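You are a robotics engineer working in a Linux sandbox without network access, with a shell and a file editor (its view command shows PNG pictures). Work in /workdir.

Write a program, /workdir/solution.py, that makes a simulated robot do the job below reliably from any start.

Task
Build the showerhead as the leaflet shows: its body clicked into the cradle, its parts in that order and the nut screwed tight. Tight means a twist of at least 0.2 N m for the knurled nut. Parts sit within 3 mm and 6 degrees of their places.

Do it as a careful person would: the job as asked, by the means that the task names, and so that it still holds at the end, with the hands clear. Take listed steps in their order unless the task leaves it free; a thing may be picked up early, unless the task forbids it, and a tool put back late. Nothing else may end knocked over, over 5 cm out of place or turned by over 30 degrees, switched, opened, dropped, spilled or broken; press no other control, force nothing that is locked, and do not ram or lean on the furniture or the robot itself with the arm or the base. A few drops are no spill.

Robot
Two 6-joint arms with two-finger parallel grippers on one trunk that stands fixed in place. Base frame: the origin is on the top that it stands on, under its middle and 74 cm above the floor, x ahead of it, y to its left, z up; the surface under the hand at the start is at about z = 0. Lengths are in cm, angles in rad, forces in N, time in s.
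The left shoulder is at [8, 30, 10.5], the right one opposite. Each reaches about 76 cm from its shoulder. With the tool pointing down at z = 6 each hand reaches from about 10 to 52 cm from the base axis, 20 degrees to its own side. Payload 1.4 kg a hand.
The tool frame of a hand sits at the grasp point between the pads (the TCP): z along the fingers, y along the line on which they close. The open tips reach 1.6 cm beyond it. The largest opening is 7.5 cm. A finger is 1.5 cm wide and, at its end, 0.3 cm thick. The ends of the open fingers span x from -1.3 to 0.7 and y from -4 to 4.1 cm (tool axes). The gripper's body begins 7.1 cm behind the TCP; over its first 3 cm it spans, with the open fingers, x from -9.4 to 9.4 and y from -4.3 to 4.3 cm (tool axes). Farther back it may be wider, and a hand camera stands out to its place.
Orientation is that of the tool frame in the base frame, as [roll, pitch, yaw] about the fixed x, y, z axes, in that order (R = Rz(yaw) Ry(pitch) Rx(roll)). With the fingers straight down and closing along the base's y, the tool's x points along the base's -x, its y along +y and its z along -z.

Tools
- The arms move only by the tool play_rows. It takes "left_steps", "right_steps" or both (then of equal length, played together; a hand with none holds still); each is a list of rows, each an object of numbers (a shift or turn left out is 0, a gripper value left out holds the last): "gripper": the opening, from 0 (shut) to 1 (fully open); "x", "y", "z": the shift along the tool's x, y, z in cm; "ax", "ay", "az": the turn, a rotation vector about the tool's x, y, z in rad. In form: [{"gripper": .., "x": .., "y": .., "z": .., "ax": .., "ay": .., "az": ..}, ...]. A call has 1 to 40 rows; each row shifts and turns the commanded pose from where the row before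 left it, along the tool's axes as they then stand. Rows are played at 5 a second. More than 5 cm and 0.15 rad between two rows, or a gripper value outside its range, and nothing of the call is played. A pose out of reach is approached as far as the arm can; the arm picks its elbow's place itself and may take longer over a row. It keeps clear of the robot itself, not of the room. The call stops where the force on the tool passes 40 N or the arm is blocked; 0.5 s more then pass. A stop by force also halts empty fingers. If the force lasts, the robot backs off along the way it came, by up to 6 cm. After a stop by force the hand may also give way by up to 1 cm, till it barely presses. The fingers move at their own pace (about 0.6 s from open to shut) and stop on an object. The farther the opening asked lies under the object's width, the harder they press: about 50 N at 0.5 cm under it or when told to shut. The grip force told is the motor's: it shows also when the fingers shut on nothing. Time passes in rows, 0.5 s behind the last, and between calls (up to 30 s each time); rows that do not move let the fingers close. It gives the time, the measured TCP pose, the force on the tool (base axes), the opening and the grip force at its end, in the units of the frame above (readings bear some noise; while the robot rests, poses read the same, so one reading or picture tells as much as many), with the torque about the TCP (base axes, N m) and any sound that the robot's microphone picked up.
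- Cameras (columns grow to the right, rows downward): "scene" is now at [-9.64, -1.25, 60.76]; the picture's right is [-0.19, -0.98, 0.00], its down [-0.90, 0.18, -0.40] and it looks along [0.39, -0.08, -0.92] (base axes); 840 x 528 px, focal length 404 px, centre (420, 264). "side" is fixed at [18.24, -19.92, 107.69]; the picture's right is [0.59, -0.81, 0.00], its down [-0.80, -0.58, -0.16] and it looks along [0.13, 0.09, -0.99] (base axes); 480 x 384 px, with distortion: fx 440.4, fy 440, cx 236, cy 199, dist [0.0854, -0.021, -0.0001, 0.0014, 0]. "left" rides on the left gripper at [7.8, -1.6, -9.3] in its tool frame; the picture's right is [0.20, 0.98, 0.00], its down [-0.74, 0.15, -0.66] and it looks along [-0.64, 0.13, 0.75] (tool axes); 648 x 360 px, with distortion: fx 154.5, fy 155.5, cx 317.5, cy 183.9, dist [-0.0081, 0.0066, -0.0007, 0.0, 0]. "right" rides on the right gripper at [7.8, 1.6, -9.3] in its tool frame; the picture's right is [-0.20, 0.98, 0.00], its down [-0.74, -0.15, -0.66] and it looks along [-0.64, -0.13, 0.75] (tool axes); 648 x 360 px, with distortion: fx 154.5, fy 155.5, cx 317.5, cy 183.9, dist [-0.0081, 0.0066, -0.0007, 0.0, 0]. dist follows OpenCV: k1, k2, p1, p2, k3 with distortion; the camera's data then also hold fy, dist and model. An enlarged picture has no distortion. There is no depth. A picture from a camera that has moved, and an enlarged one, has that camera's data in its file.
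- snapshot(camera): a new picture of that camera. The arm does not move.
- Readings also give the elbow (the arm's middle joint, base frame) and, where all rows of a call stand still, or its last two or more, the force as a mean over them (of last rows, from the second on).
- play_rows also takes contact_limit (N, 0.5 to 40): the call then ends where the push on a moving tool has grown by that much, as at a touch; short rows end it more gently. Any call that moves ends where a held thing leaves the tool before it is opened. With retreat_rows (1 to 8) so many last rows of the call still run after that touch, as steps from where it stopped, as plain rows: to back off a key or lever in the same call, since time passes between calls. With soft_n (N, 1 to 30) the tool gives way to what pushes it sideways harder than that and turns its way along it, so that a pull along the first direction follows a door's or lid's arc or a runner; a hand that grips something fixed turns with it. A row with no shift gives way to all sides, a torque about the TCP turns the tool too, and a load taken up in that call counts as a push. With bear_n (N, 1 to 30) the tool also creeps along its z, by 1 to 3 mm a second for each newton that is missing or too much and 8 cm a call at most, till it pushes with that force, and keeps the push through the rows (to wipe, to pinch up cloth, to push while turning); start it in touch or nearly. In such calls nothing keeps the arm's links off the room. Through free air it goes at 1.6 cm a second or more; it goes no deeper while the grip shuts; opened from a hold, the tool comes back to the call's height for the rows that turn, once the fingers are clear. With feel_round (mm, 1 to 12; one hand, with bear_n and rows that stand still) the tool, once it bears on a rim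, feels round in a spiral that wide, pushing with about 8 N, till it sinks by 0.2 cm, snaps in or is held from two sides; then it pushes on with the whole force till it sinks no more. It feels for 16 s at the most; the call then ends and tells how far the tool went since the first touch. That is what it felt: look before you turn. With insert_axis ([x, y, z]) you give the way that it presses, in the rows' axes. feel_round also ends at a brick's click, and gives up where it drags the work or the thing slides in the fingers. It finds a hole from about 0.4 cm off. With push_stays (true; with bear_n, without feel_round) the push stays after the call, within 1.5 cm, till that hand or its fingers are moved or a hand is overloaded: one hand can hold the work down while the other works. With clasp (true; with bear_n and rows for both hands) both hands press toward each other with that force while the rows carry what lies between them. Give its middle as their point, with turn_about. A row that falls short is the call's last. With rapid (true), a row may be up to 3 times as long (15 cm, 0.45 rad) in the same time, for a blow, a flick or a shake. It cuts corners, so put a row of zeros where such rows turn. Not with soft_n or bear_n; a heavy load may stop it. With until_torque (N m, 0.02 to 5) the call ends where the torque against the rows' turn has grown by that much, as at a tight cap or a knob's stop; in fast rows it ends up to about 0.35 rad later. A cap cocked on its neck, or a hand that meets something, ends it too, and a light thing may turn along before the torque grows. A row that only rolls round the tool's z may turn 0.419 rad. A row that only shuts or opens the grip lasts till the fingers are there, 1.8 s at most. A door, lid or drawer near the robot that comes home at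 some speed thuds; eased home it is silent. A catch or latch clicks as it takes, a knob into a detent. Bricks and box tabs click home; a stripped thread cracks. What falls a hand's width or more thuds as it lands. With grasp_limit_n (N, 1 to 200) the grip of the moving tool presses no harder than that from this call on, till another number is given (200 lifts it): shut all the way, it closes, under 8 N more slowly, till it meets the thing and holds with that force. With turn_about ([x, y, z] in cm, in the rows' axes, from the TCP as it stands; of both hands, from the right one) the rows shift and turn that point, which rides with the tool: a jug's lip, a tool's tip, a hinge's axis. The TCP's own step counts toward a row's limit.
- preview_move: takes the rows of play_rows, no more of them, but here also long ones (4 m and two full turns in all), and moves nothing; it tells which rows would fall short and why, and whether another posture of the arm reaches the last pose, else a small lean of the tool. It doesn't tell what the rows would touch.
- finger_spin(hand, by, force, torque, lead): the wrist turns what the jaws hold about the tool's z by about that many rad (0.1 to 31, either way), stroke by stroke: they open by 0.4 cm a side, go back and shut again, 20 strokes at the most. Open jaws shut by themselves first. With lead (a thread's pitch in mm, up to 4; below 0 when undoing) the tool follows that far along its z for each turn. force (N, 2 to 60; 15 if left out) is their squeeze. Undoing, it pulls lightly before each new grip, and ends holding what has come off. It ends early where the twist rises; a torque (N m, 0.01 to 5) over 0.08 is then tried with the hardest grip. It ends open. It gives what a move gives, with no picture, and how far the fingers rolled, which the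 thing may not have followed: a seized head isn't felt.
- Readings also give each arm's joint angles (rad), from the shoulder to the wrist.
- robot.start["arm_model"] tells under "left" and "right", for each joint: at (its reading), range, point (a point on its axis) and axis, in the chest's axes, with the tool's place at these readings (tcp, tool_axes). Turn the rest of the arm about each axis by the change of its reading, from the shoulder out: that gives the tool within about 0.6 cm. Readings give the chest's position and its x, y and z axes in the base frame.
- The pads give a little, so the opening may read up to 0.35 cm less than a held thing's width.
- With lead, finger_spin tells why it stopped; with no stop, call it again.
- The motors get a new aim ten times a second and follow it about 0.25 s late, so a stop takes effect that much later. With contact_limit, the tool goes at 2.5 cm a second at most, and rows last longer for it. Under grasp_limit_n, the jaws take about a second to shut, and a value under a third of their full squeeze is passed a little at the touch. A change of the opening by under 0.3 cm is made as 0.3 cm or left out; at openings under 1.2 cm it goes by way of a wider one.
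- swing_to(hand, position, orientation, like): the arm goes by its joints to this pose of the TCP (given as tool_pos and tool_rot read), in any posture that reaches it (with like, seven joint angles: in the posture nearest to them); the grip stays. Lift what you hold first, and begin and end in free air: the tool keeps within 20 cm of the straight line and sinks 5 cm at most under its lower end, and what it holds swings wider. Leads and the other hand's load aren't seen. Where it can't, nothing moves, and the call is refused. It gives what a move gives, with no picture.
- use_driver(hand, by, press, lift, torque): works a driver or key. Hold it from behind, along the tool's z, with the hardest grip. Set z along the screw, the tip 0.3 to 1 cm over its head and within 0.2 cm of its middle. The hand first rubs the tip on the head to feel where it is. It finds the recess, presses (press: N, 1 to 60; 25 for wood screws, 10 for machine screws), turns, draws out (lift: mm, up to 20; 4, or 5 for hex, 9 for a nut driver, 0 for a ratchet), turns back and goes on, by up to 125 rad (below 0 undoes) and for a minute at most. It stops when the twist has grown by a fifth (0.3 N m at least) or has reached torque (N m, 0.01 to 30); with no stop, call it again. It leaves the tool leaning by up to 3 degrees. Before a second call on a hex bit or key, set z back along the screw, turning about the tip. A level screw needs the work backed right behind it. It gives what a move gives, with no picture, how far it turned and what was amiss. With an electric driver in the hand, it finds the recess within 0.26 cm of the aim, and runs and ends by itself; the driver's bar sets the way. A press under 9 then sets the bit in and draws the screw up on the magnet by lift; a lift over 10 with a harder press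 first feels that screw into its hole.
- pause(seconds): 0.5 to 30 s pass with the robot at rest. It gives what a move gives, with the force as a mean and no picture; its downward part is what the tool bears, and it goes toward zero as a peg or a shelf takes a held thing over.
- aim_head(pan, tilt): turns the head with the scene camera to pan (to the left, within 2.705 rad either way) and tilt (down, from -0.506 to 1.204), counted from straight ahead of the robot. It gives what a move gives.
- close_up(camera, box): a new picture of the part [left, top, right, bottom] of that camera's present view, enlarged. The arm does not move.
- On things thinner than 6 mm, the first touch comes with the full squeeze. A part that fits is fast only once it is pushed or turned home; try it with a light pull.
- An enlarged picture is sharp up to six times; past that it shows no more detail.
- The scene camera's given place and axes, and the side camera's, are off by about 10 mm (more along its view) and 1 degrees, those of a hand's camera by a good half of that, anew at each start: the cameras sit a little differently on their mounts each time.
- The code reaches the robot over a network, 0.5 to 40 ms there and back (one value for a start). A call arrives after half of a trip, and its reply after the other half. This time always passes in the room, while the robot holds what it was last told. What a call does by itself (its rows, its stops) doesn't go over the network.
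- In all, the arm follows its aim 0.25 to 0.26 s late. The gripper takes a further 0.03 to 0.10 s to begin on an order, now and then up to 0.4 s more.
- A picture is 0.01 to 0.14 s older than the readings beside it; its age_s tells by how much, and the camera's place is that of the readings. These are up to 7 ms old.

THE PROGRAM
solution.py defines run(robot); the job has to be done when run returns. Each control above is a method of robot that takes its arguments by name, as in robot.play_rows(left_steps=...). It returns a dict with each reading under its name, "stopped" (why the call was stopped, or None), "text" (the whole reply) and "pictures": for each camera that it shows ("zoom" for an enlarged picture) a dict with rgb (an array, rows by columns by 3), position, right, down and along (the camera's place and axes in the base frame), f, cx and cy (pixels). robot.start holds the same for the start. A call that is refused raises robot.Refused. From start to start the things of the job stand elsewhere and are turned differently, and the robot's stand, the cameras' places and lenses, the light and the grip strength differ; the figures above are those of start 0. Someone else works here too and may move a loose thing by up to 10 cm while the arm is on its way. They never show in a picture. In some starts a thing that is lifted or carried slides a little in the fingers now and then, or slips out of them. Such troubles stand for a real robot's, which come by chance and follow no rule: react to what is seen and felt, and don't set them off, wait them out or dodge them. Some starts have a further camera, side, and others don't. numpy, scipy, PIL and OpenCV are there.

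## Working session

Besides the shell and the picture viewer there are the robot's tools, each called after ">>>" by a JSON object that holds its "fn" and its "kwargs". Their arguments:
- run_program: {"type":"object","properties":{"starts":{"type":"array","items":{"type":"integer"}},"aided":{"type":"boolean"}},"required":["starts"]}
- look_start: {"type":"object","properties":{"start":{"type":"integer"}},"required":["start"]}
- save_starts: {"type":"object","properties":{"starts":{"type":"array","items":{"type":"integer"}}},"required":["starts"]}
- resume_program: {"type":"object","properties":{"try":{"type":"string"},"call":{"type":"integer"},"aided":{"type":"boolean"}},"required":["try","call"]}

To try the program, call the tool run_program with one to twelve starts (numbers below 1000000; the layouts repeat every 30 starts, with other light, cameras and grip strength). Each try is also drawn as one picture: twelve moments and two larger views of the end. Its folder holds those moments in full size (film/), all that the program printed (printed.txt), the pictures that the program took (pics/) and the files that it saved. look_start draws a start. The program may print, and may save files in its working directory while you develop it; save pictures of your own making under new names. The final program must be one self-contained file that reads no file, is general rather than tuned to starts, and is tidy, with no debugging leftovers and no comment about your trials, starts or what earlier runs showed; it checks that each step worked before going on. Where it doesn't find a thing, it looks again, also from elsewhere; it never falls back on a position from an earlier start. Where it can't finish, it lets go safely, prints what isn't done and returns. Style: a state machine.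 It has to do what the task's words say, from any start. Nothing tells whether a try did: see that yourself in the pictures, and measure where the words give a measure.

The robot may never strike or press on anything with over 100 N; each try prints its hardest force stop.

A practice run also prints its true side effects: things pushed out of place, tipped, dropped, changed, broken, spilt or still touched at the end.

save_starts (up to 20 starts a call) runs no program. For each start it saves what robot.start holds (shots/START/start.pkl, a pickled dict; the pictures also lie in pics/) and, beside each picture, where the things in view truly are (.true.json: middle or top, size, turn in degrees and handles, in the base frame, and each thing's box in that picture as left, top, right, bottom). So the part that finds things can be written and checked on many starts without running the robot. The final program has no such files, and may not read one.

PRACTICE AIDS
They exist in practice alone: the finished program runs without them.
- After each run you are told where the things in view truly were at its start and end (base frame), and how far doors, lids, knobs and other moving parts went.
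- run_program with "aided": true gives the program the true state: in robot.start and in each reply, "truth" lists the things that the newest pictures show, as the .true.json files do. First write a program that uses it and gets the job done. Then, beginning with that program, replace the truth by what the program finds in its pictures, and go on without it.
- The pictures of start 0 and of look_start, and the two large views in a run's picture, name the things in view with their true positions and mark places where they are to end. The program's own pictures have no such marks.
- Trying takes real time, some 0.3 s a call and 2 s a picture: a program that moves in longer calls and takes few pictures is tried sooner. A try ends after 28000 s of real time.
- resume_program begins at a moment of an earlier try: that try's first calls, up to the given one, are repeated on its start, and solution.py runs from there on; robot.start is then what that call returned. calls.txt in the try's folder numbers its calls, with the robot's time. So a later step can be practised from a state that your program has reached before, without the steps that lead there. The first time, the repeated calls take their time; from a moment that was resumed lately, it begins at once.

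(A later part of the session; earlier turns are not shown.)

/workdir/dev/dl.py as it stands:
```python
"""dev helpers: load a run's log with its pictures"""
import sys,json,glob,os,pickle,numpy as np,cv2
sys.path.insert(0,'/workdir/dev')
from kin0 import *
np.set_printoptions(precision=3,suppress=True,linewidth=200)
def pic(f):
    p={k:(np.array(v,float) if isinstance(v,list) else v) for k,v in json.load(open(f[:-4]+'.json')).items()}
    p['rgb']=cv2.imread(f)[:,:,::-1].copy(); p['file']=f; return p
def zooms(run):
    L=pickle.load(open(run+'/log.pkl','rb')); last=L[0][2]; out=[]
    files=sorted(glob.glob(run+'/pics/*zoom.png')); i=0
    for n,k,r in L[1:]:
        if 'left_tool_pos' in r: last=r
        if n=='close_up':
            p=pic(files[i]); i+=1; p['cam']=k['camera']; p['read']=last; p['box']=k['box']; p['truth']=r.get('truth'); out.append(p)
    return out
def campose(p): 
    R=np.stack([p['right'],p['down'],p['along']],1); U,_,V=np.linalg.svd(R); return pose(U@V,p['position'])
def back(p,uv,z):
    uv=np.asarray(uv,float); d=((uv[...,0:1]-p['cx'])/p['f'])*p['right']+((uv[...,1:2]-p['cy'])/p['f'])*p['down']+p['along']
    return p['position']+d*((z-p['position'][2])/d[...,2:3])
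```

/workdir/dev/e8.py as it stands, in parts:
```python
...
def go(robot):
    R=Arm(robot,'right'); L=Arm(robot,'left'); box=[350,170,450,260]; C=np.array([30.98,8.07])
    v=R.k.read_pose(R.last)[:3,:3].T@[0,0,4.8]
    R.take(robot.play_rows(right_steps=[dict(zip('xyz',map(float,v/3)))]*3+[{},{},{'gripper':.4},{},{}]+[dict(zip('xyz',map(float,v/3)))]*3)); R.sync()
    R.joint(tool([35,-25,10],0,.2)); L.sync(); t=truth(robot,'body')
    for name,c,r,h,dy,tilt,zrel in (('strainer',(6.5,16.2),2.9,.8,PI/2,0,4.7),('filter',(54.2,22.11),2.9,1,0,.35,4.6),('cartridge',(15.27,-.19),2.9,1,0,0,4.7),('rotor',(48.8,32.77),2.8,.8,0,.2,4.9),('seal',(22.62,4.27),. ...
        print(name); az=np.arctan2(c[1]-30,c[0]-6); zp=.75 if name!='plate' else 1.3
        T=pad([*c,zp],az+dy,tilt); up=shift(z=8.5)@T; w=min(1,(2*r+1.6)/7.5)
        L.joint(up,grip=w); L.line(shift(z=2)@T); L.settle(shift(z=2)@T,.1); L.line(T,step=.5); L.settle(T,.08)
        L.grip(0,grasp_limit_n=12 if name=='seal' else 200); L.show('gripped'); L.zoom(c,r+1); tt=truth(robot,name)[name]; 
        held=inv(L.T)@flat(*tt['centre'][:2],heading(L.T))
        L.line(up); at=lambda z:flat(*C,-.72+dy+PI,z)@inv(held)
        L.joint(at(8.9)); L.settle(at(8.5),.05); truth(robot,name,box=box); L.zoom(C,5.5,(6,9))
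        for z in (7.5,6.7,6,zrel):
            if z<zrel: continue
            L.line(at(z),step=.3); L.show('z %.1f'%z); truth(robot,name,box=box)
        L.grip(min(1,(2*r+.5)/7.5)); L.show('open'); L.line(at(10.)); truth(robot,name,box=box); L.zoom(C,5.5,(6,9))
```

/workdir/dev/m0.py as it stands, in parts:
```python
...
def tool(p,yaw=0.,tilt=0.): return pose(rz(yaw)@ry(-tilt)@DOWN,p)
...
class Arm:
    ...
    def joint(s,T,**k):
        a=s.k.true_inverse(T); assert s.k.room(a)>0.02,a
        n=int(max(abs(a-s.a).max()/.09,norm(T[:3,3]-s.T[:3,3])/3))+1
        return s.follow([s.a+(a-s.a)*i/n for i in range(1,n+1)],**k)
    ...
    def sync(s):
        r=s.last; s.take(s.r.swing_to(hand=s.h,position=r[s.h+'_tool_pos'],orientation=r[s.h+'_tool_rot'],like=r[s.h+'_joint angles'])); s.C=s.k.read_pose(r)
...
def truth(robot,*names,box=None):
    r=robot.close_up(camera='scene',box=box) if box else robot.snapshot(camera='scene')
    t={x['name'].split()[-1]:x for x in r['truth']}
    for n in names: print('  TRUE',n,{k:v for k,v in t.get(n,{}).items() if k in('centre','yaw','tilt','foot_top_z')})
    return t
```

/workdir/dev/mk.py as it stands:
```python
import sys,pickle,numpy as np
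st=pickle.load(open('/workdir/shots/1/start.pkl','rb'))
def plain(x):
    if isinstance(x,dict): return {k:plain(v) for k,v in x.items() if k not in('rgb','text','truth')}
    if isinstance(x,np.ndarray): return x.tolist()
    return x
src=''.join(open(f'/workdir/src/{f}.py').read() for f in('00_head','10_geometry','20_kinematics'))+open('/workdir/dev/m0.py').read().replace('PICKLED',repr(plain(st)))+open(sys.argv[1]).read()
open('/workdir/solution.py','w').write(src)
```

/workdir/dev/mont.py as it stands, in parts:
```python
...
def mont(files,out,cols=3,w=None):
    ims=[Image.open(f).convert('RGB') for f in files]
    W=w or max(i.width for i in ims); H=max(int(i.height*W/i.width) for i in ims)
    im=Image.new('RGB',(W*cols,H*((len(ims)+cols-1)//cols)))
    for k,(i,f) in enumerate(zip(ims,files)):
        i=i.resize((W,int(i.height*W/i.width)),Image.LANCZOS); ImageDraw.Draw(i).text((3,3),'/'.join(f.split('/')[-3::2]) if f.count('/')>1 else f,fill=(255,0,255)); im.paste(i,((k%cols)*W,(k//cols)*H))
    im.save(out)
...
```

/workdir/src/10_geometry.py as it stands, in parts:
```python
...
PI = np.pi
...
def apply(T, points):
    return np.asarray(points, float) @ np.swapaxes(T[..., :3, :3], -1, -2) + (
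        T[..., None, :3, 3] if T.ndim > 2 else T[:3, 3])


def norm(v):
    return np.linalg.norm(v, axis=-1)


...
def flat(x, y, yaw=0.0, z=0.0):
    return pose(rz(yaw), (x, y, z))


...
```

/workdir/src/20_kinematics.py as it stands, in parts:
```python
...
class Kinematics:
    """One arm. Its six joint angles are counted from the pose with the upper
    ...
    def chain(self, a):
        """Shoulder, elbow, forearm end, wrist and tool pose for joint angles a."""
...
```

View /workdir/tmp/a.png

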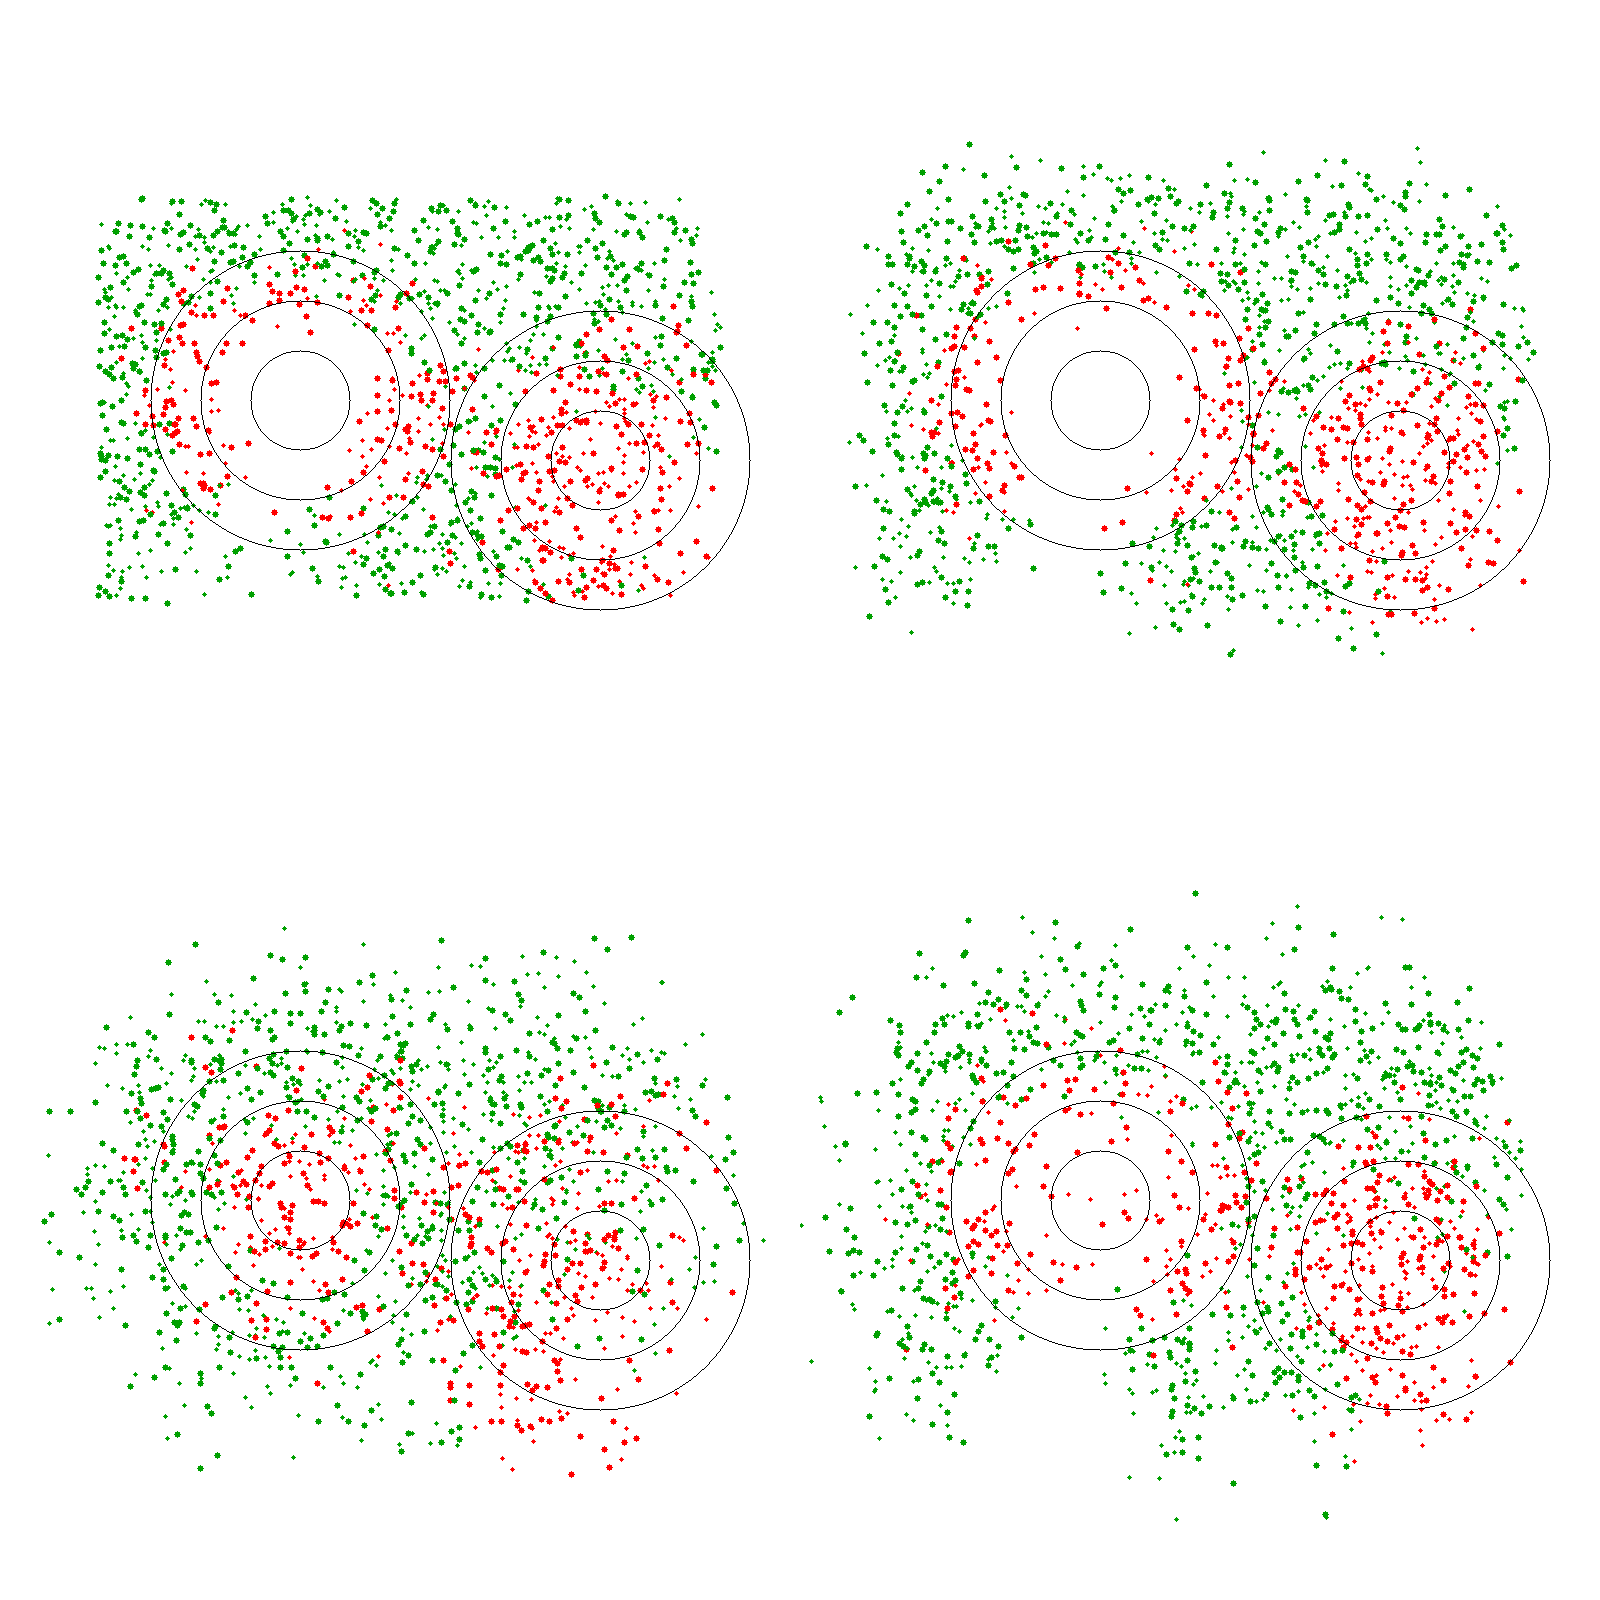

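View /workdir/runs/014_start1/film.png

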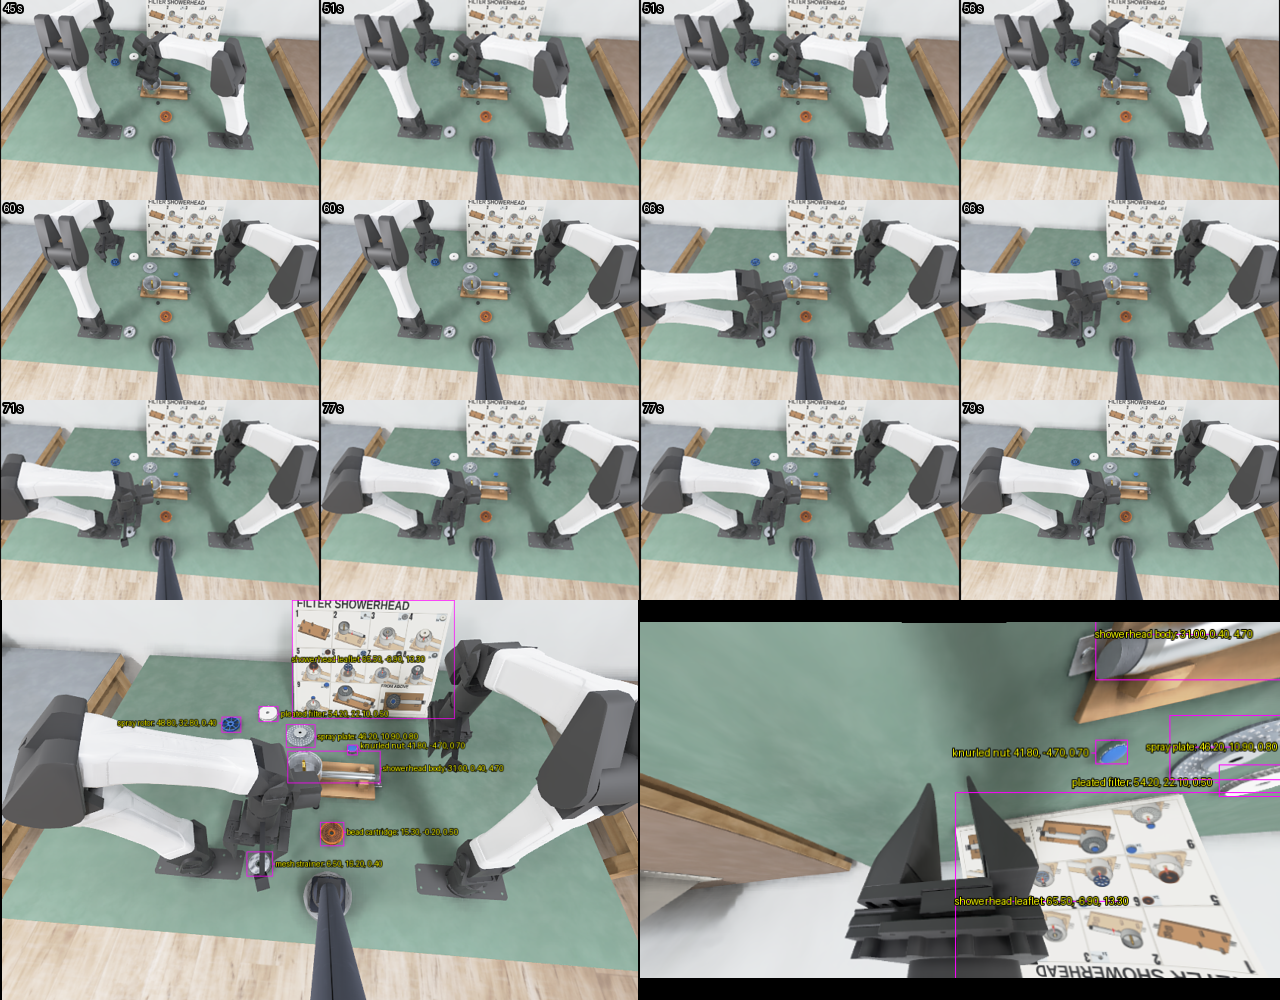

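```bash
cd /workdir; cat > /tmp/a.py <<'E'
import pickle,numpy as np,sys,re,collections
from scipy.optimize import minimize
for f in ('00_head','10_geometry','20_kinematics'): exec(open(f'/workdir/src/{f}.py').read())
np.set_printoptions(precision=2,suppress=True,linewidth=200)
start=pickle.load(open('shots/1/start.pkl','rb')); k=Kinematics('left',start)
X=pickle.load(open('tmp/self.pkl','rb')); A=np.array([x[0] for x in X]); Y=np.array([x[2] for x in X])
sh,el,en,wr,T=k.chain(A)
G={'tip':([(0,y,.8) for y in(-3.9,3.9)],.8),'fing':([(x,y,-2.5) for y in(-4.3,4.3) for x in(-.6,-3)],1.4),'plate':([(x,y,-6.7) for x in(-8,-4.4,-1) for y in(-3.8,0,3.8)],2.2),'motor':([(-4.4,0,z) for z in(-10,-13,-16.6,-20,-24)],3.5),'cam':([(8.7,-1.8,-10.5),(5,-1,-11)],1.9)}
P={n:apply(T,p) for n,(p,r) in G.items()}; P['fore']=np.stack([el+(en-el)*t for t in np.linspace(0,1,8)],1); G['fore']=(0,3.5)
def seg(P,a,b):
    a,b=np.array(a),np.array(b); t=np.clip((P-a)@(b-a)/((b-a)@(b-a)),0,1); return norm(P-a-t[...,None]*(b-a))
def clear(x,parts=False):
    out={}
    for i,n in enumerate(P):
        p=P[n]; r=G[n][1]+x[7+i]
        out['base',n]=(seg(p,(6,30,0),(6,30,x[0]))-x[1]-r).min(1)
        if n!='fore': out['upper',n]=np.stack([norm(p-(sh+(el-sh)*t)[:,None])-x[6]-r for t in np.linspace(0,.6,6)]).min((0,2))
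        out['mast',n]=(seg(p,(x[2],0,0),(x[3],0,50))-x[4]-r).min(1)
        out['foot',n]=(seg(p,(0,0,0),(0,0,4))-x[5]-r).min(1)
    return out if parts else np.min(list(out.values()),0)
x0=np.r_[8,6,0,-12,4,6,4.5,np.zeros(6)]
loss=lambda x:np.logaddexp(0,np.where(Y,1,-1)*clear(x)/.4).sum()+.3*(x[7:]**2).sum()
r=minimize(loss,x0,method='Powell',options=dict(maxiter=6)); print(r.x,list(P),r.fun); c=clear(r.x); print(((c<0)!=Y).sum(),np.sort(c[Y])[-12:],np.sort(c[~Y])[:12])
o=clear(r.x,True); ks=list(o); w=np.argmin(list(o.values()),0); print(collections.Counter(ks[i] for i in w[abs(c)<1.5]))
for i in np.where(Y&(c>.7))[0]: print(T[i,:3,3],A[i],c[i].round(1),ks[w[i]])
E
python /tmp/a.py
```

```text
[  6.07   8.03   2.46 -14.82   1.88   5.14   4.76  -0.53  -0.01   0.96   0.78  -0.74   1.25] ['tip', 'fing', 'plate', 'motor', 'cam', 'fore'] 200.88758529021453
78 [0.96 1.09 1.13 1.14 1.16 1.4  1.42 1.42 1.53 1.68 1.86 2.56] [-1.41 -1.18 -1.18 -1.06 -0.93 -0.86 -0.81 -0.77 -0.74 -0.72 -0.62 -0.59]
Counter({('base', 'plate'): 76, ('upper', 'cam'): 63, ('foot', 'fing'): 38, ('base', 'fing'): 32, ('upper', 'plate'): 27, ('mast', 'cam'): 26, ('mast', 'plate'): 24, ('foot', 'plate'): 23, ('base', 'cam'): 15, ('foot', 'tip'): 14, ('mast', 'fore'): 11, ('base', 'tip'): 10, ('mast', 'motor'): 8, ('foot', 'cam'): 3})
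[ 6.51 45.6   2.21] [ 2.12  0.1   0.81 -0.51 -0.36  0.71] 2.6 ('base', 'plate')
[ 8.87 13.18  2.38] [-1.18 -0.39  0.97 -0.64 -0.48 -1.44] 1.9 ('base', 'plate')
[ 7.1  14.76  3.42] [-1.02 -0.27  0.92 -0.54 -0.2   1.07] 1.1 ('base', 'plate')
[ 5.28 15.83  4.52] [-1.7  -0.5   0.93 -0.52 -0.15 -0.99] 0.8 ('base', 'plate')
[18.8  40.94  4.2 ] [ 1.38 -0.25  0.97 -0.56 -0.42  1.21] 1.1 ('base', 'plate')
[ 4.88 46.27  2.71] [ 1.63 -0.4   0.94 -0.6   0.26  1.36] 1.7 ('base', 'plate')
[ 8.97 15.74  3.86] [-1.46 -0.47  0.94 -0.56 -0.14 -1.02] 0.9 ('base', 'plate')
[11.66 41.58  4.48] [ 1.17 -0.55  0.95 -0.55  0.08  0.49] 1.2 ('base', 'plate')
[ 7.74 12.83  3.5 ] [-2.22 -0.11  0.97 -0.6   0.53 -1.09] 1.4 ('base', 'plate')
[ 8.14 14.32  4.65] [-1.15 -0.44  0.91 -0.47 -0.    1.56] 1.4 ('base', 'plate')
[-1.77 22.03  5.15] [-2.21 -0.43  0.89 -0.44 -0.01  0.33] 1.1 ('upper', 'cam')
[-1.2  11.68  4.21] [-2.04 -0.21  0.76 -0.62 -0.1  -0.91] 1.4 ('foot', 'fing')
[ 4.08 18.15  6.95] [-1.94 -0.42  0.81 -0.36  0.02 -0.54] 1.0 ('upper', 'cam')
[ 0.3  15.91  2.33] [-1.94 -0.47  1.   -0.71  0.16  0.73] 1.5 ('base', 'plate')
[-6.89 21.78  5.58] [-1.82 -0.23  0.92 -0.44 -0.44  1.01] 0.7 ('base', 'plate')
[ 6.83 41.61  5.77] [ 1.84 -0.23  0.8  -0.35 -0.11  0.47] 0.7 ('base', 'tip')
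```

```bash
cd /workdir; python - <<'E'
s=open('dev/e8.py').read()
s=s.replace("('strainer',(6.5,16.2),2.9,.8,PI/2,0,4.7)","('strainer',(6.5,16.2),2.9,.8,0,.35,4.7)").replace("L.sync(); t=truth(robot,'body')","L.sync(); LL=L")
s=s.replace("print(name); az=np.arctan2(c[1]-30,c[0]-6);","L=R if name=='strainer' else LL; print(name); az=np.arctan2(c[1]-30*L.k.side,c[0]-6);").replace("flat(*C,-.72+dy+PI,z)","flat(*C,np.arctan2(C[1]-30*L.k.side,C[0]-6)+dy+PI,z)")
s=s.replace("        L.joint(up,grip=w);","        if L is R: L.joint(tool([18,0,12],1.2,.1))\n        L.joint(up,grip=w);")
s+="        if L is R: R.joint(tool([35,-25,12],0,.2))\n"
open('dev/e8.py','w').write(s)
E
python dev/mk.py dev/e8.py
```

```text
(no output)
```

>>> {"fn": "resume_program", "kwargs": {"try": "runs/013_start1", "call": 47, "aided": true}}

```text
start 1: the program ran to its end; ended at 293 s after 208 calls; force stops 0; side effects: none; picture: runs/016_start1/film.png
truly, at the start (base frame, cm): mesh strainer middle [6.5, 16.2, 0.4], turned -173.0 degrees; pleated filter middle [54.2, 22.1, 0.5], turned -55.0 degrees; bead cartridge middle [15.3, -0.2, 0.5], turned -121.0 degrees; spray rotor middle [48.8, 32.8, 0.4], turned 5.0 degrees; spindle seal middle [22.6, 4.3, 0.4], turned 35.0 degrees; spray plate middle [46.2, 10.9, 0.8], turned -170.0 degrees; showerhead body middle [39.4, -31.3, 3.5], turned -145.0 degrees; knurled nut middle [41.8, -4.7, 0.7], turned 174.0 degrees; showerhead leaflet middle [65.5, -6.9, 13.3], turned -88.0 degrees
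truly, at the end (base frame, cm): mesh strainer middle [31.0, 8.0, 2.3], turned 158.0 degrees; pleated filter middle [31.0, 8.0, 3.8], turned -86.0 degrees; bead cartridge middle [31.0, 8.0, 4.8], turned -88.0 degrees; spray rotor middle [31.0, 8.0, 5.7], turned -38.0 degrees; spindle seal middle [31.0, 7.9, 6.5], turned 58.0 degrees; spray plate middle [31.0, 8.0, 7.2], turned 174.0 degrees; showerhead body middle [31.0, 0.4, 4.7], turned -90.0 degrees; knurled nut middle [41.8, -4.7, 0.7], turned 174.0 degrees; showerhead leaflet middle [65.5, -6.9, 13.3], turned -88.0 degrees
8  8.021  8.658] F [5.83, -5.65, 3.81] M [0.05, 0.11, 0.06] w 1.71 12.4 lag [ -4.2 -18.   24.8 -24.3  15.7 -11.6]
  TRUE seal {'centre': [31.0, 8.0, 7.3], 'yaw': 57.0, 'tilt': 1, 'foot_top_z': [6.9, 7.8]}
z 6.0 t 249.7 T [30.99   8.031  8.548] F [4.17, -3.99, 12.22] M [0.05, 0.07, -0.02] w 1.71 11.8 lag [ -1.6  23.9  41.3 -44.8  14.7  -3. ]
  TRUE seal {'centre': [30.9, 8.0, 7.3], 'yaw': 57.0, 'tilt': 1, 'foot_top_z': [6.9, 7.7]}
z 5.7 t 251.5 T [30.997  8.028  8.52 ] F [4.11, -4.41, 13.09] M [0.1, 0.04, -0.02] w 1.71 12.2 lag [ -1.5  24.9  50.6 -55.1  14.7 -12.3]
  TRUE seal {'centre': [31.0, 8.0, 7.3], 'yaw': 57.0, 'tilt': 1, 'foot_top_z': [6.9, 7.7]}
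open t 253.5 T [30.979  8.016  8.592] F [0.03, -0.1, -0.06] M [0.0, -0.06, -0.01] w 2.32 0.1 lag [ -1.6  26.5  51.6 -56.8  17.7 -12.2]
  TRUE seal {'centre': [31.0, 8.0, 7.3], 'yaw': 57.0, 'tilt': 1, 'foot_top_z': [6.9, 7.7]}
plate
  settle 2.04/6 1.33/4 1.16/4 0.91/4
  settle 1.22/4 0.74/4
gripped t 267.6 T [46.186 11.012  2.379] F [-6.93, 3.35, -0.27] M [-0.06, 0.02, 0.03] w 3.69 53.7 lag [ -5.7  17.6 -10.   -8.6   7.8  -4.8]
  TRUE plate {'centre': [46.3, 10.9, 0.8], 'yaw': -170.0, 'tilt': 0, 'foot_top_z': [0.0, 1.6]}
  settle 2.49/16 2.84/11 1.51/9 1.28/7 2.19/5 0.77/3 0.76/3 0.69/3
  TRUE plate {'centre': [31.0, 8.1, 9.3], 'yaw': 174.0, 'tilt': 0, 'foot_top_z': [8.5, 10.1]}
z 7.5 t 283.8 T [30.747  8.302  9.981] F [4.33, -4.09, 3.98] M [0.13, -0.01, -0.05] w 3.69 54.1 lag [  3.  -13.6  19.  -24.3 -13.    0.3]
  TRUE plate {'centre': [30.8, 8.2, 8.5], 'yaw': 174.0, 'tilt': 0, 'foot_top_z': [7.6, 9.3]}
z 6.7 t 285.6 T [30.861  8.2    9.808] F [1.34, -1.77, 9.43] M [0.04, 0.05, -0.02] w 3.69 54.0 lag [  1.6  17.2  41.9 -43.4  -2.6   1.6]
  TRUE plate {'centre': [30.9, 8.1, 8.4], 'yaw': 174.0, 'tilt': 0, 'foot_top_z': [7.6, 9.2]}
z 6.0 t 287.5 T [30.87   8.197  9.513] F [1.45, -1.27, 12.37] M [0.03, 0.01, 0.06] w 3.69 53.9 lag [  0.8  30.2  42.3 -44.8  -2.   -8.5]
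  TRUE plate {'centre': [30.9, 8.1, 8.1], 'yaw': 174.0, 'tilt': 1, 'foot_top_z': [7.2, 9.0]}
z 5.8 t 289.5 T [30.902  8.175  9.164] F [1.09, -1.48, 11.46] M [0.02, 0.06, -0.05] w 3.69 53.6 lag [ -0.6  33.3  34.4 -34.9   2.1   6.2]
  TRUE plate {'centre': [31.0, 8.0, 7.8], 'yaw': 174.0, 'tilt': 1, 'foot_top_z': [6.8, 8.7]}
open t 290.9 T [30.876  8.207  8.601] F [0.21, -0.23, 7.14] M [0.08, 0.09, -0.04] w 4.29 0.9 lag [  0.2  23.   24.  -24.2   1.8   5.4]
  TRUE plate {'centre': [31.0, 8.0, 7.2], 'yaw': 174.0, 'tilt': 5, 'foot_top_z': [5.9, 8.5]}
```

```bash
cd /workdir; d=$(ls -d runs/* | tail -1); sed 's/ M \[[^]]*\]//; s/ lag .*//' $d/printed.txt | cut -c1-200
```

```text
strainer
  settle 1.61/6 1.15/4 1.13/2 0.89/4
  settle 0.87/2 0.97/2 0.80/1 0.80/1 0.80/1 0.61/1
gripped t 81.0 T [ 6.477 15.993  1.836] F [-0.49, -8.46, 1.11] w 5.62 54.4
  TRUE strainer {'centre': [6.6, 16.2, 0.4], 'yaw': -172.0, 'tilt': 0, 'foot_top_z': [0.0, 0.8]}
  settle 3.89/4 3.44/18 3.50/11 1.49/5 2.02/3 1.21/5 1.41/6 0.63/3
  TRUE strainer {'centre': [31.0, 8.1, 8.8], 'yaw': 158.0, 'tilt': 23, 'foot_top_z': [7.3, 10.3]}
z 7.5 t 97.4 T [30.707  7.901  9.222] F [4.87, 7.09, 2.98] w 5.59 52.5
  TRUE strainer {'centre': [31.0, 8.1, 7.7], 'yaw': 158.0, 'tilt': 23, 'foot_top_z': [6.2, 9.3]}
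z 6.7 t 99.0 T [30.707  7.864  8.529] F [5.0, 6.85, 2.67] w 5.59 52.3
  TRUE strainer {'centre': [30.9, 8.0, 7.1], 'yaw': 158.0, 'tilt': 23, 'foot_top_z': [5.5, 8.6]}
z 6.0 t 100.6 T [30.688  7.87   8.268] F [5.02, 7.32, 4.86] w 5.59 52.5
  TRUE strainer {'centre': [30.9, 8.0, 6.8], 'yaw': 158.0, 'tilt': 23, 'foot_top_z': [5.3, 8.4]}
z 4.7 t 102.8 T [30.751  7.861  7.408] F [0.61, 0.42, 6.75] w 5.59 52.2
  TRUE strainer {'centre': [31.0, 8.1, 6.0], 'yaw': 158.0, 'tilt': 18, 'foot_top_z': [4.7, 7.4]}
open t 104.2 T [30.889  7.99   6.846] F [0.63, 0.77, 3.55] w 6.27 0.0
  TRUE strainer {'centre': [31.0, 8.0, 2.3], 'yaw': 158.0, 'tilt': 0, 'foot_top_z': [1.9, 2.7]}
filter
  settle 4.93/13 3.60/10 3.08/9 1.85/6 0.41/4
  settle 1.79/4 1.59/3 1.57/3 1.48/3 1.36/4 1.25/4 1.25/4 1.18/4
gripped t 130.8 T [54.14  22.181  1.883] F [-9.73, 1.56, 3.06] w 5.55 54.2
  TRUE filter {'centre': [54.3, 22.1, 0.5], 'yaw': -55.0, 'tilt': 0, 'foot_top_z': [0.0, 1.0]}
  settle 2.90/14 1.28/19 3.57/13 1.66/7 1.81/6 0.82/4 1.33/6 0.97/6
  TRUE filter {'centre': [31.0, 8.1, 9.0], 'yaw': -87.0, 'tilt': 0, 'foot_top_z': [8.5, 9.5]}
z 7.5 t 147.7 T [30.812  8.291  9.248] F [1.12, -1.3, 2.51] w 5.55 53.4
  TRUE filter {'centre': [30.9, 8.2, 8.0], 'yaw': -87.0, 'tilt': 0, 'foot_top_z': [7.5, 8.5]}
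z 6.7 t 149.3 T [30.85   8.284  8.644] F [0.64, 0.28, 2.81] w 5.55 53.8
  TRUE filter {'centre': [31.0, 8.2, 7.3], 'yaw': -87.0, 'tilt': 0, 'foot_top_z': [6.8, 7.8]}
z 6.0 t 150.9 T [30.856  8.255  7.982] F [-0.16, -0.43, 2.94] w 5.55 54.2
  TRUE filter {'centre': [31.0, 8.1, 6.7], 'yaw': -87.0, 'tilt': 0, 'foot_top_z': [6.2, 7.2]}
z 4.6 t 153.1 T [30.878  8.192  6.541] F [0.52, 0.0, 2.84] w 5.55 54.6
  TRUE filter {'centre': [31.0, 8.1, 5.3], 'yaw': -87.0, 'tilt': 0, 'foot_top_z': [4.7, 5.8]}
open t 154.5 T [30.872  8.185  6.53 ] F [0.09, 0.67, 2.54] w 6.35 0.1
  TRUE filter {'centre': [31.0, 8.1, 5.0], 'yaw': -87.0, 'tilt': 0, 'foot_top_z': [4.5, 5.6]}
cartridge
  settle 0.51/5
  settle 0.40/6
gripped t 164.7 T [15.245 -0.205  1.645] F [-0.53, 0.46, 3.28] w 5.59 53.8
  TRUE cartridge {'centre': [15.2, -0.2, 0.5], 'yaw': -121.0, 'tilt': 0, 'foot_top_z': [0.0, 1.0]}
  settle 2.78/5 0.56/15 0.51/14 0.46/14
  TRUE cartridge {'centre': [31.1, 8.1, 9.0], 'yaw': -89.0, 'tilt': 1, 'foot_top_z': [8.4, 9.5]}
z 7.5 t 175.1 T [31.05   8.107  8.903] F [5.78, -4.84, 1.44] w 5.55 53.4
  TRUE cartridge {'centre': [31.1, 8.1, 7.7], 'yaw': -89.0, 'tilt': 0, 'foot_top_z': [7.1, 8.2]}
z 6.7 t 176.5 T [31.082  8.102  8.262] F [5.14, -4.43, 1.74] w 5.55 53.0
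  TRUE cartridge {'centre': [31.1, 8.1, 7.0], 'yaw': -89.0, 'tilt': 0, 'foot_top_z': [6.5, 7.6]}
z 6.0 t 178.1 T [31.055  8.069  7.692] F [5.33, -4.45, 2.04] w 5.55 53.4
  TRUE cartridge {'centre': [31.1, 8.0, 6.5], 'yaw': -89.0, 'tilt': 0, 'foot_top_z': [6.0, 7.0]}
z 4.7 t 180.1 T [31.036  8.106  6.829] F [3.18, -2.77, 8.17] w 5.55 53.8
  TRUE cartridge {'centre': [31.0, 8.1, 5.7], 'yaw': -89.0, 'tilt': 0, 'foot_top_z': [5.2, 6.2]}
open t 182.3 T [31.01   8.117  6.902] F [0.4, 0.06, 0.02] w 6.27 0.1
  TRUE cartridge {'centre': [31.0, 8.1, 5.7], 'yaw': -89.0, 'tilt': 0, 'foot_top_z': [5.2, 6.2]}
rotor
  settle 3.09/6 2.50/3 1.17/4 1.04/5 0.95/5
  settle 1.10/5 0.71/4
gripped t 198.7 T [48.759 32.757  1.882] F [-7.56, -0.24, 0.05] w 5.47 54.1
  TRUE rotor {'centre': [48.9, 32.7, 0.4], 'yaw': 5.0, 'tilt': 0, 'foot_top_z': [0.0, 0.8]}
  settle 1.96/13 1.31/13 0.93/15 2.44/23 3.56/17 1.14/3 0.90/3 0.78/3
  TRUE rotor {'centre': [31.1, 8.1, 9.0], 'yaw': -40.0, 'tilt': 0, 'foot_top_z': [8.6, 9.5]}
z 7.5 t 215.6 T [30.897  8.307  9.39 ] F [0.37, 0.42, 2.52] w 5.47 54.2
  TRUE rotor {'centre': [31.0, 8.2, 8.0], 'yaw': -40.0, 'tilt': 0, 'foot_top_z': [7.6, 8.4]}
z 6.7 t 217.2 T [30.862  8.266  8.513] F [0.36, -0.34, 2.21] w 5.47 53.9
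  TRUE rotor {'centre': [31.0, 8.2, 7.1], 'yaw': -40.0, 'tilt': 0, 'foot_top_z': [6.7, 7.5]}
z 6.0 t 218.8 T [30.85   8.274  7.953] F [0.12, 0.35, 3.13] w 5.47 54.3
  TRUE rotor {'centre': [31.0, 8.2, 6.6], 'yaw': -40.0, 'tilt': 0, 'foot_top_z': [6.2, 7.0]}
z 4.9 t 220.5 T [30.868  8.264  7.828] F [2.16, -2.16, 12.96] w 5.47 54.7
  TRUE rotor {'centre': [31.0, 8.2, 6.5], 'yaw': -40.0, 'tilt': 1, 'foot_top_z': [6.1, 7.0]}
open t 222.8 T [30.862  8.254  7.901] F [-0.13, -0.02, 0.08] w 6.08 0.1
  TRUE rotor {'centre': [31.0, 8.1, 6.5], 'yaw': -40.0, 'tilt': 1, 'foot_top_z': [6.1, 7.0]}
seal
  settle 1.01/5 0.74/5
  settle 1.12/4 0.74/4
gripped t 235.0 T [22.673  4.222  1.713] F [3.04, -3.11, 0.44] w 1.22 9.0
  TRUE seal {'centre': [22.6, 4.3, 0.4], 'yaw': 41.0, 'tilt': 0, 'foot_top_z': [0.0, 0.8]}
  settle 3.13/4 0.61/12 0.57/13 0.93/14 0.39/13
  TRUE seal {'centre': [31.1, 8.0, 8.8], 'yaw': 57.0, 'tilt': 1, 'foot_top_z': [8.4, 9.2]}
z 7.5 t 246.5 T [31.039  7.972  8.892] F [6.11, -4.88, 1.69] w 1.71 12.0
  TRUE seal {'centre': [31.0, 8.0, 7.6], 'yaw': 57.0, 'tilt': 1, 'foot_top_z': [7.1, 8.0]}
z 6.7 t 247.9 T [31.038  8.021  8.658] F [5.83, -5.65, 3.81] w 1.71 12.4
  TRUE seal {'centre': [31.0, 8.0, 7.3], 'yaw': 57.0, 'tilt': 1, 'foot_top_z': [6.9, 7.8]}
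z 6.0 t 249.7 T [30.99   8.031  8.548] F [4.17, -3.99, 12.22] w 1.71 11.8
  TRUE seal {'centre': [30.9, 8.0, 7.3], 'yaw': 57.0, 'tilt': 1, 'foot_top_z': [6.9, 7.7]}
z 5.7 t 251.5 T [30.997  8.028  8.52 ] F [4.11, -4.41, 13.09] w 1.71 12.2
  TRUE seal {'centre': [31.0, 8.0, 7.3], 'yaw': 57.0, 'tilt': 1, 'foot_top_z': [6.9, 7.7]}
open t 253.5 T [30.979  8.016  8.592] F [0.03, -0.1, -0.06] w 2.32 0.1
  TRUE seal {'centre': [31.0, 8.0, 7.3], 'yaw': 57.0, 'tilt': 1, 'foot_top_z': [6.9, 7.7]}
plate
  settle 2.04/6 1.33/4 1.16/4 0.91/4
  settle 1.22/4 0.74/4
gripped t 267.6 T [46.186 11.012  2.379] F [-6.93, 3.35, -0.27] w 3.69 53.7
  TRUE plate {'centre': [46.3, 10.9, 0.8], 'yaw': -170.0, 'tilt': 0, 'foot_top_z': [0.0, 1.6]}
  settle 2.49/16 2.84/11 1.51/9 1.28/7 2.19/5 0.77/3 0.76/3 0.69/3
  TRUE plate {'centre': [31.0, 8.1, 9.3], 'yaw': 174.0, 'tilt': 0, 'foot_top_z': [8.5, 10.1]}
z 7.5 t 283.8 T [30.747  8.302  9.981] F [4.33, -4.09, 3.98] w 3.69 54.1
  TRUE plate {'centre': [30.8, 8.2, 8.5], 'yaw': 174.0, 'tilt': 0, 'foot_top_z': [7.6, 9.3]}
z 6.7 t 285.6 T [30.861  8.2    9.808] F [1.34, -1.77, 9.43] w 3.69 54.0
  TRUE plate {'centre': [30.9, 8.1, 8.4], 'yaw': 174.0, 'tilt': 0, 'foot_top_z': [7.6, 9.2]}
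z 6.0 t 287.5 T [30.87   8.197  9.513] F [1.45, -1.27, 12.37] w 3.69 53.9
  TRUE plate {'centre': [30.9, 8.1, 8.1], 'yaw': 174.0, 'tilt': 1, 'foot_top_z': [7.2, 9.0]}
z 5.8 t 289.5 T [30.902  8.175  9.164] F [1.09, -1.48, 11.46] w 3.69 53.6
  TRUE plate {'centre': [31.0, 8.0, 7.8], 'yaw': 174.0, 'tilt': 1, 'foot_top_z': [6.8, 8.7]}
open t 290.9 T [30.876  8.207  8.601] F [0.21, -0.23, 7.14] w 4.29 0.9
  TRUE plate {'centre': [31.0, 8.0, 7.2], 'yaw': 174.0, 'tilt': 5, 'foot_top_z': [5.9, 8.5]}
```

```bash
cd /workdir; d=runs/016_start1; ls $d/pics/*zoom.png | wc -l; python - <<'E'
import sys; sys.path.insert(0,'dev')
import dl,mont
Z=dl.zooms('runs/016_start1')
for i,p in enumerate(Z): print(i,p['cam'],p['read']['clock'],end='; ')
sel=[p['file'] for p in Z if p['read']['clock']<183]
mont.mont(sel,'tmp/m.png',5,380)
E
grep -n "" $d/calls.txt | sed -n '95,135p' | tr '\n' ' '
```

```text
54
0 right 81.0; 1 scene 95.8; 2 right 95.8; 3 scene 97.4; 4 scene 99.0; 5 scene 100.6; 6 scene 102.8; 7 scene 106.1; 8 right 106.1; 9 left 130.8; 10 scene 145.9; 11 left 145.9; 12 scene 147.7; 13 scene 149.3; 14 scene 150.9; 15 scene 153.1; 16 scene 156.6; 17 left 156.6; 18 left 164.7; 19 scene 173.3; 20 left 173.3; 21 scene 175.1; 22 scene 176.5; 23 scene 178.1; 24 scene 180.1; 25 scene 184.3; 26 left 184.3; 27 left 198.7; 28 scene 213.8; 29 left 213.8; 30 scene 215.6; 31 scene 217.2; 32 scene 218.8; 33 scene 220.5; 34 scene 224.5; 35 left 224.5; 36 left 235.0; 37 scene 244.2; 38 left 244.2; 39 scene 246.5; 40 scene 247.9; 41 scene 249.7; 42 scene 251.5; 43 scene 255.2; 44 left 255.2; 45 left 267.6; 46 scene 282.1; 47 left 282.1; 48 scene 283.8; 49 scene 285.6; 50 scene 287.5; 51 scene 289.5; 52 scene 292.7; 53 left 292.7; 95:95 116.3 s play_rows 96:96 117.4 s play_rows 97:97 118.6 s play_rows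 98:98 120.3 s play_rows 99:99 121.4 s play_rows 100:100 122.6 s play_rows 101:101 123.7 s play_rows 102:102 124.9 s play_rows 103:103 126.0 s play_rows 104:104 127.2 s play_rows 105:105 128.3 s play_rows 106:106 129.4 s play_rows 107:107 130.8 s play_rows 108:108 130.8 s close_up 109:109 130.8 s snapshot 110:110 133.6 s play_rows 111:111 136.8 s play_rows 112:112 137.9 s play_rows 113:113 139.0 s play_rows 114:114 140.2 s play_rows 115:115 141.3 s play_rows 116:116 142.5 s play_rows 117:117 143.6 s play_rows 118:118 144.8 s play_rows 119:119 145.9 s play_rows 120:120 145.9 s close_up 121:121 146.0 s close_up 122:122 147.7 s play_rows 123:123 147.8 s close_up 124:124 149.3 s play_rows 125:125 149.3 s close_up 126:126 150.9 s play_rows 127:127 150.9 s close_up 128:128 153.1 s play_rows 129:129 153.1 s close_up 130:130 154.5 s play_rows 131:131 156.6 s play_rows 132:132 156.7 s close_up 133:133 156.7 s close_up 134:134 159.1 s play_rows 135:135 161.4 s play_rows 
```

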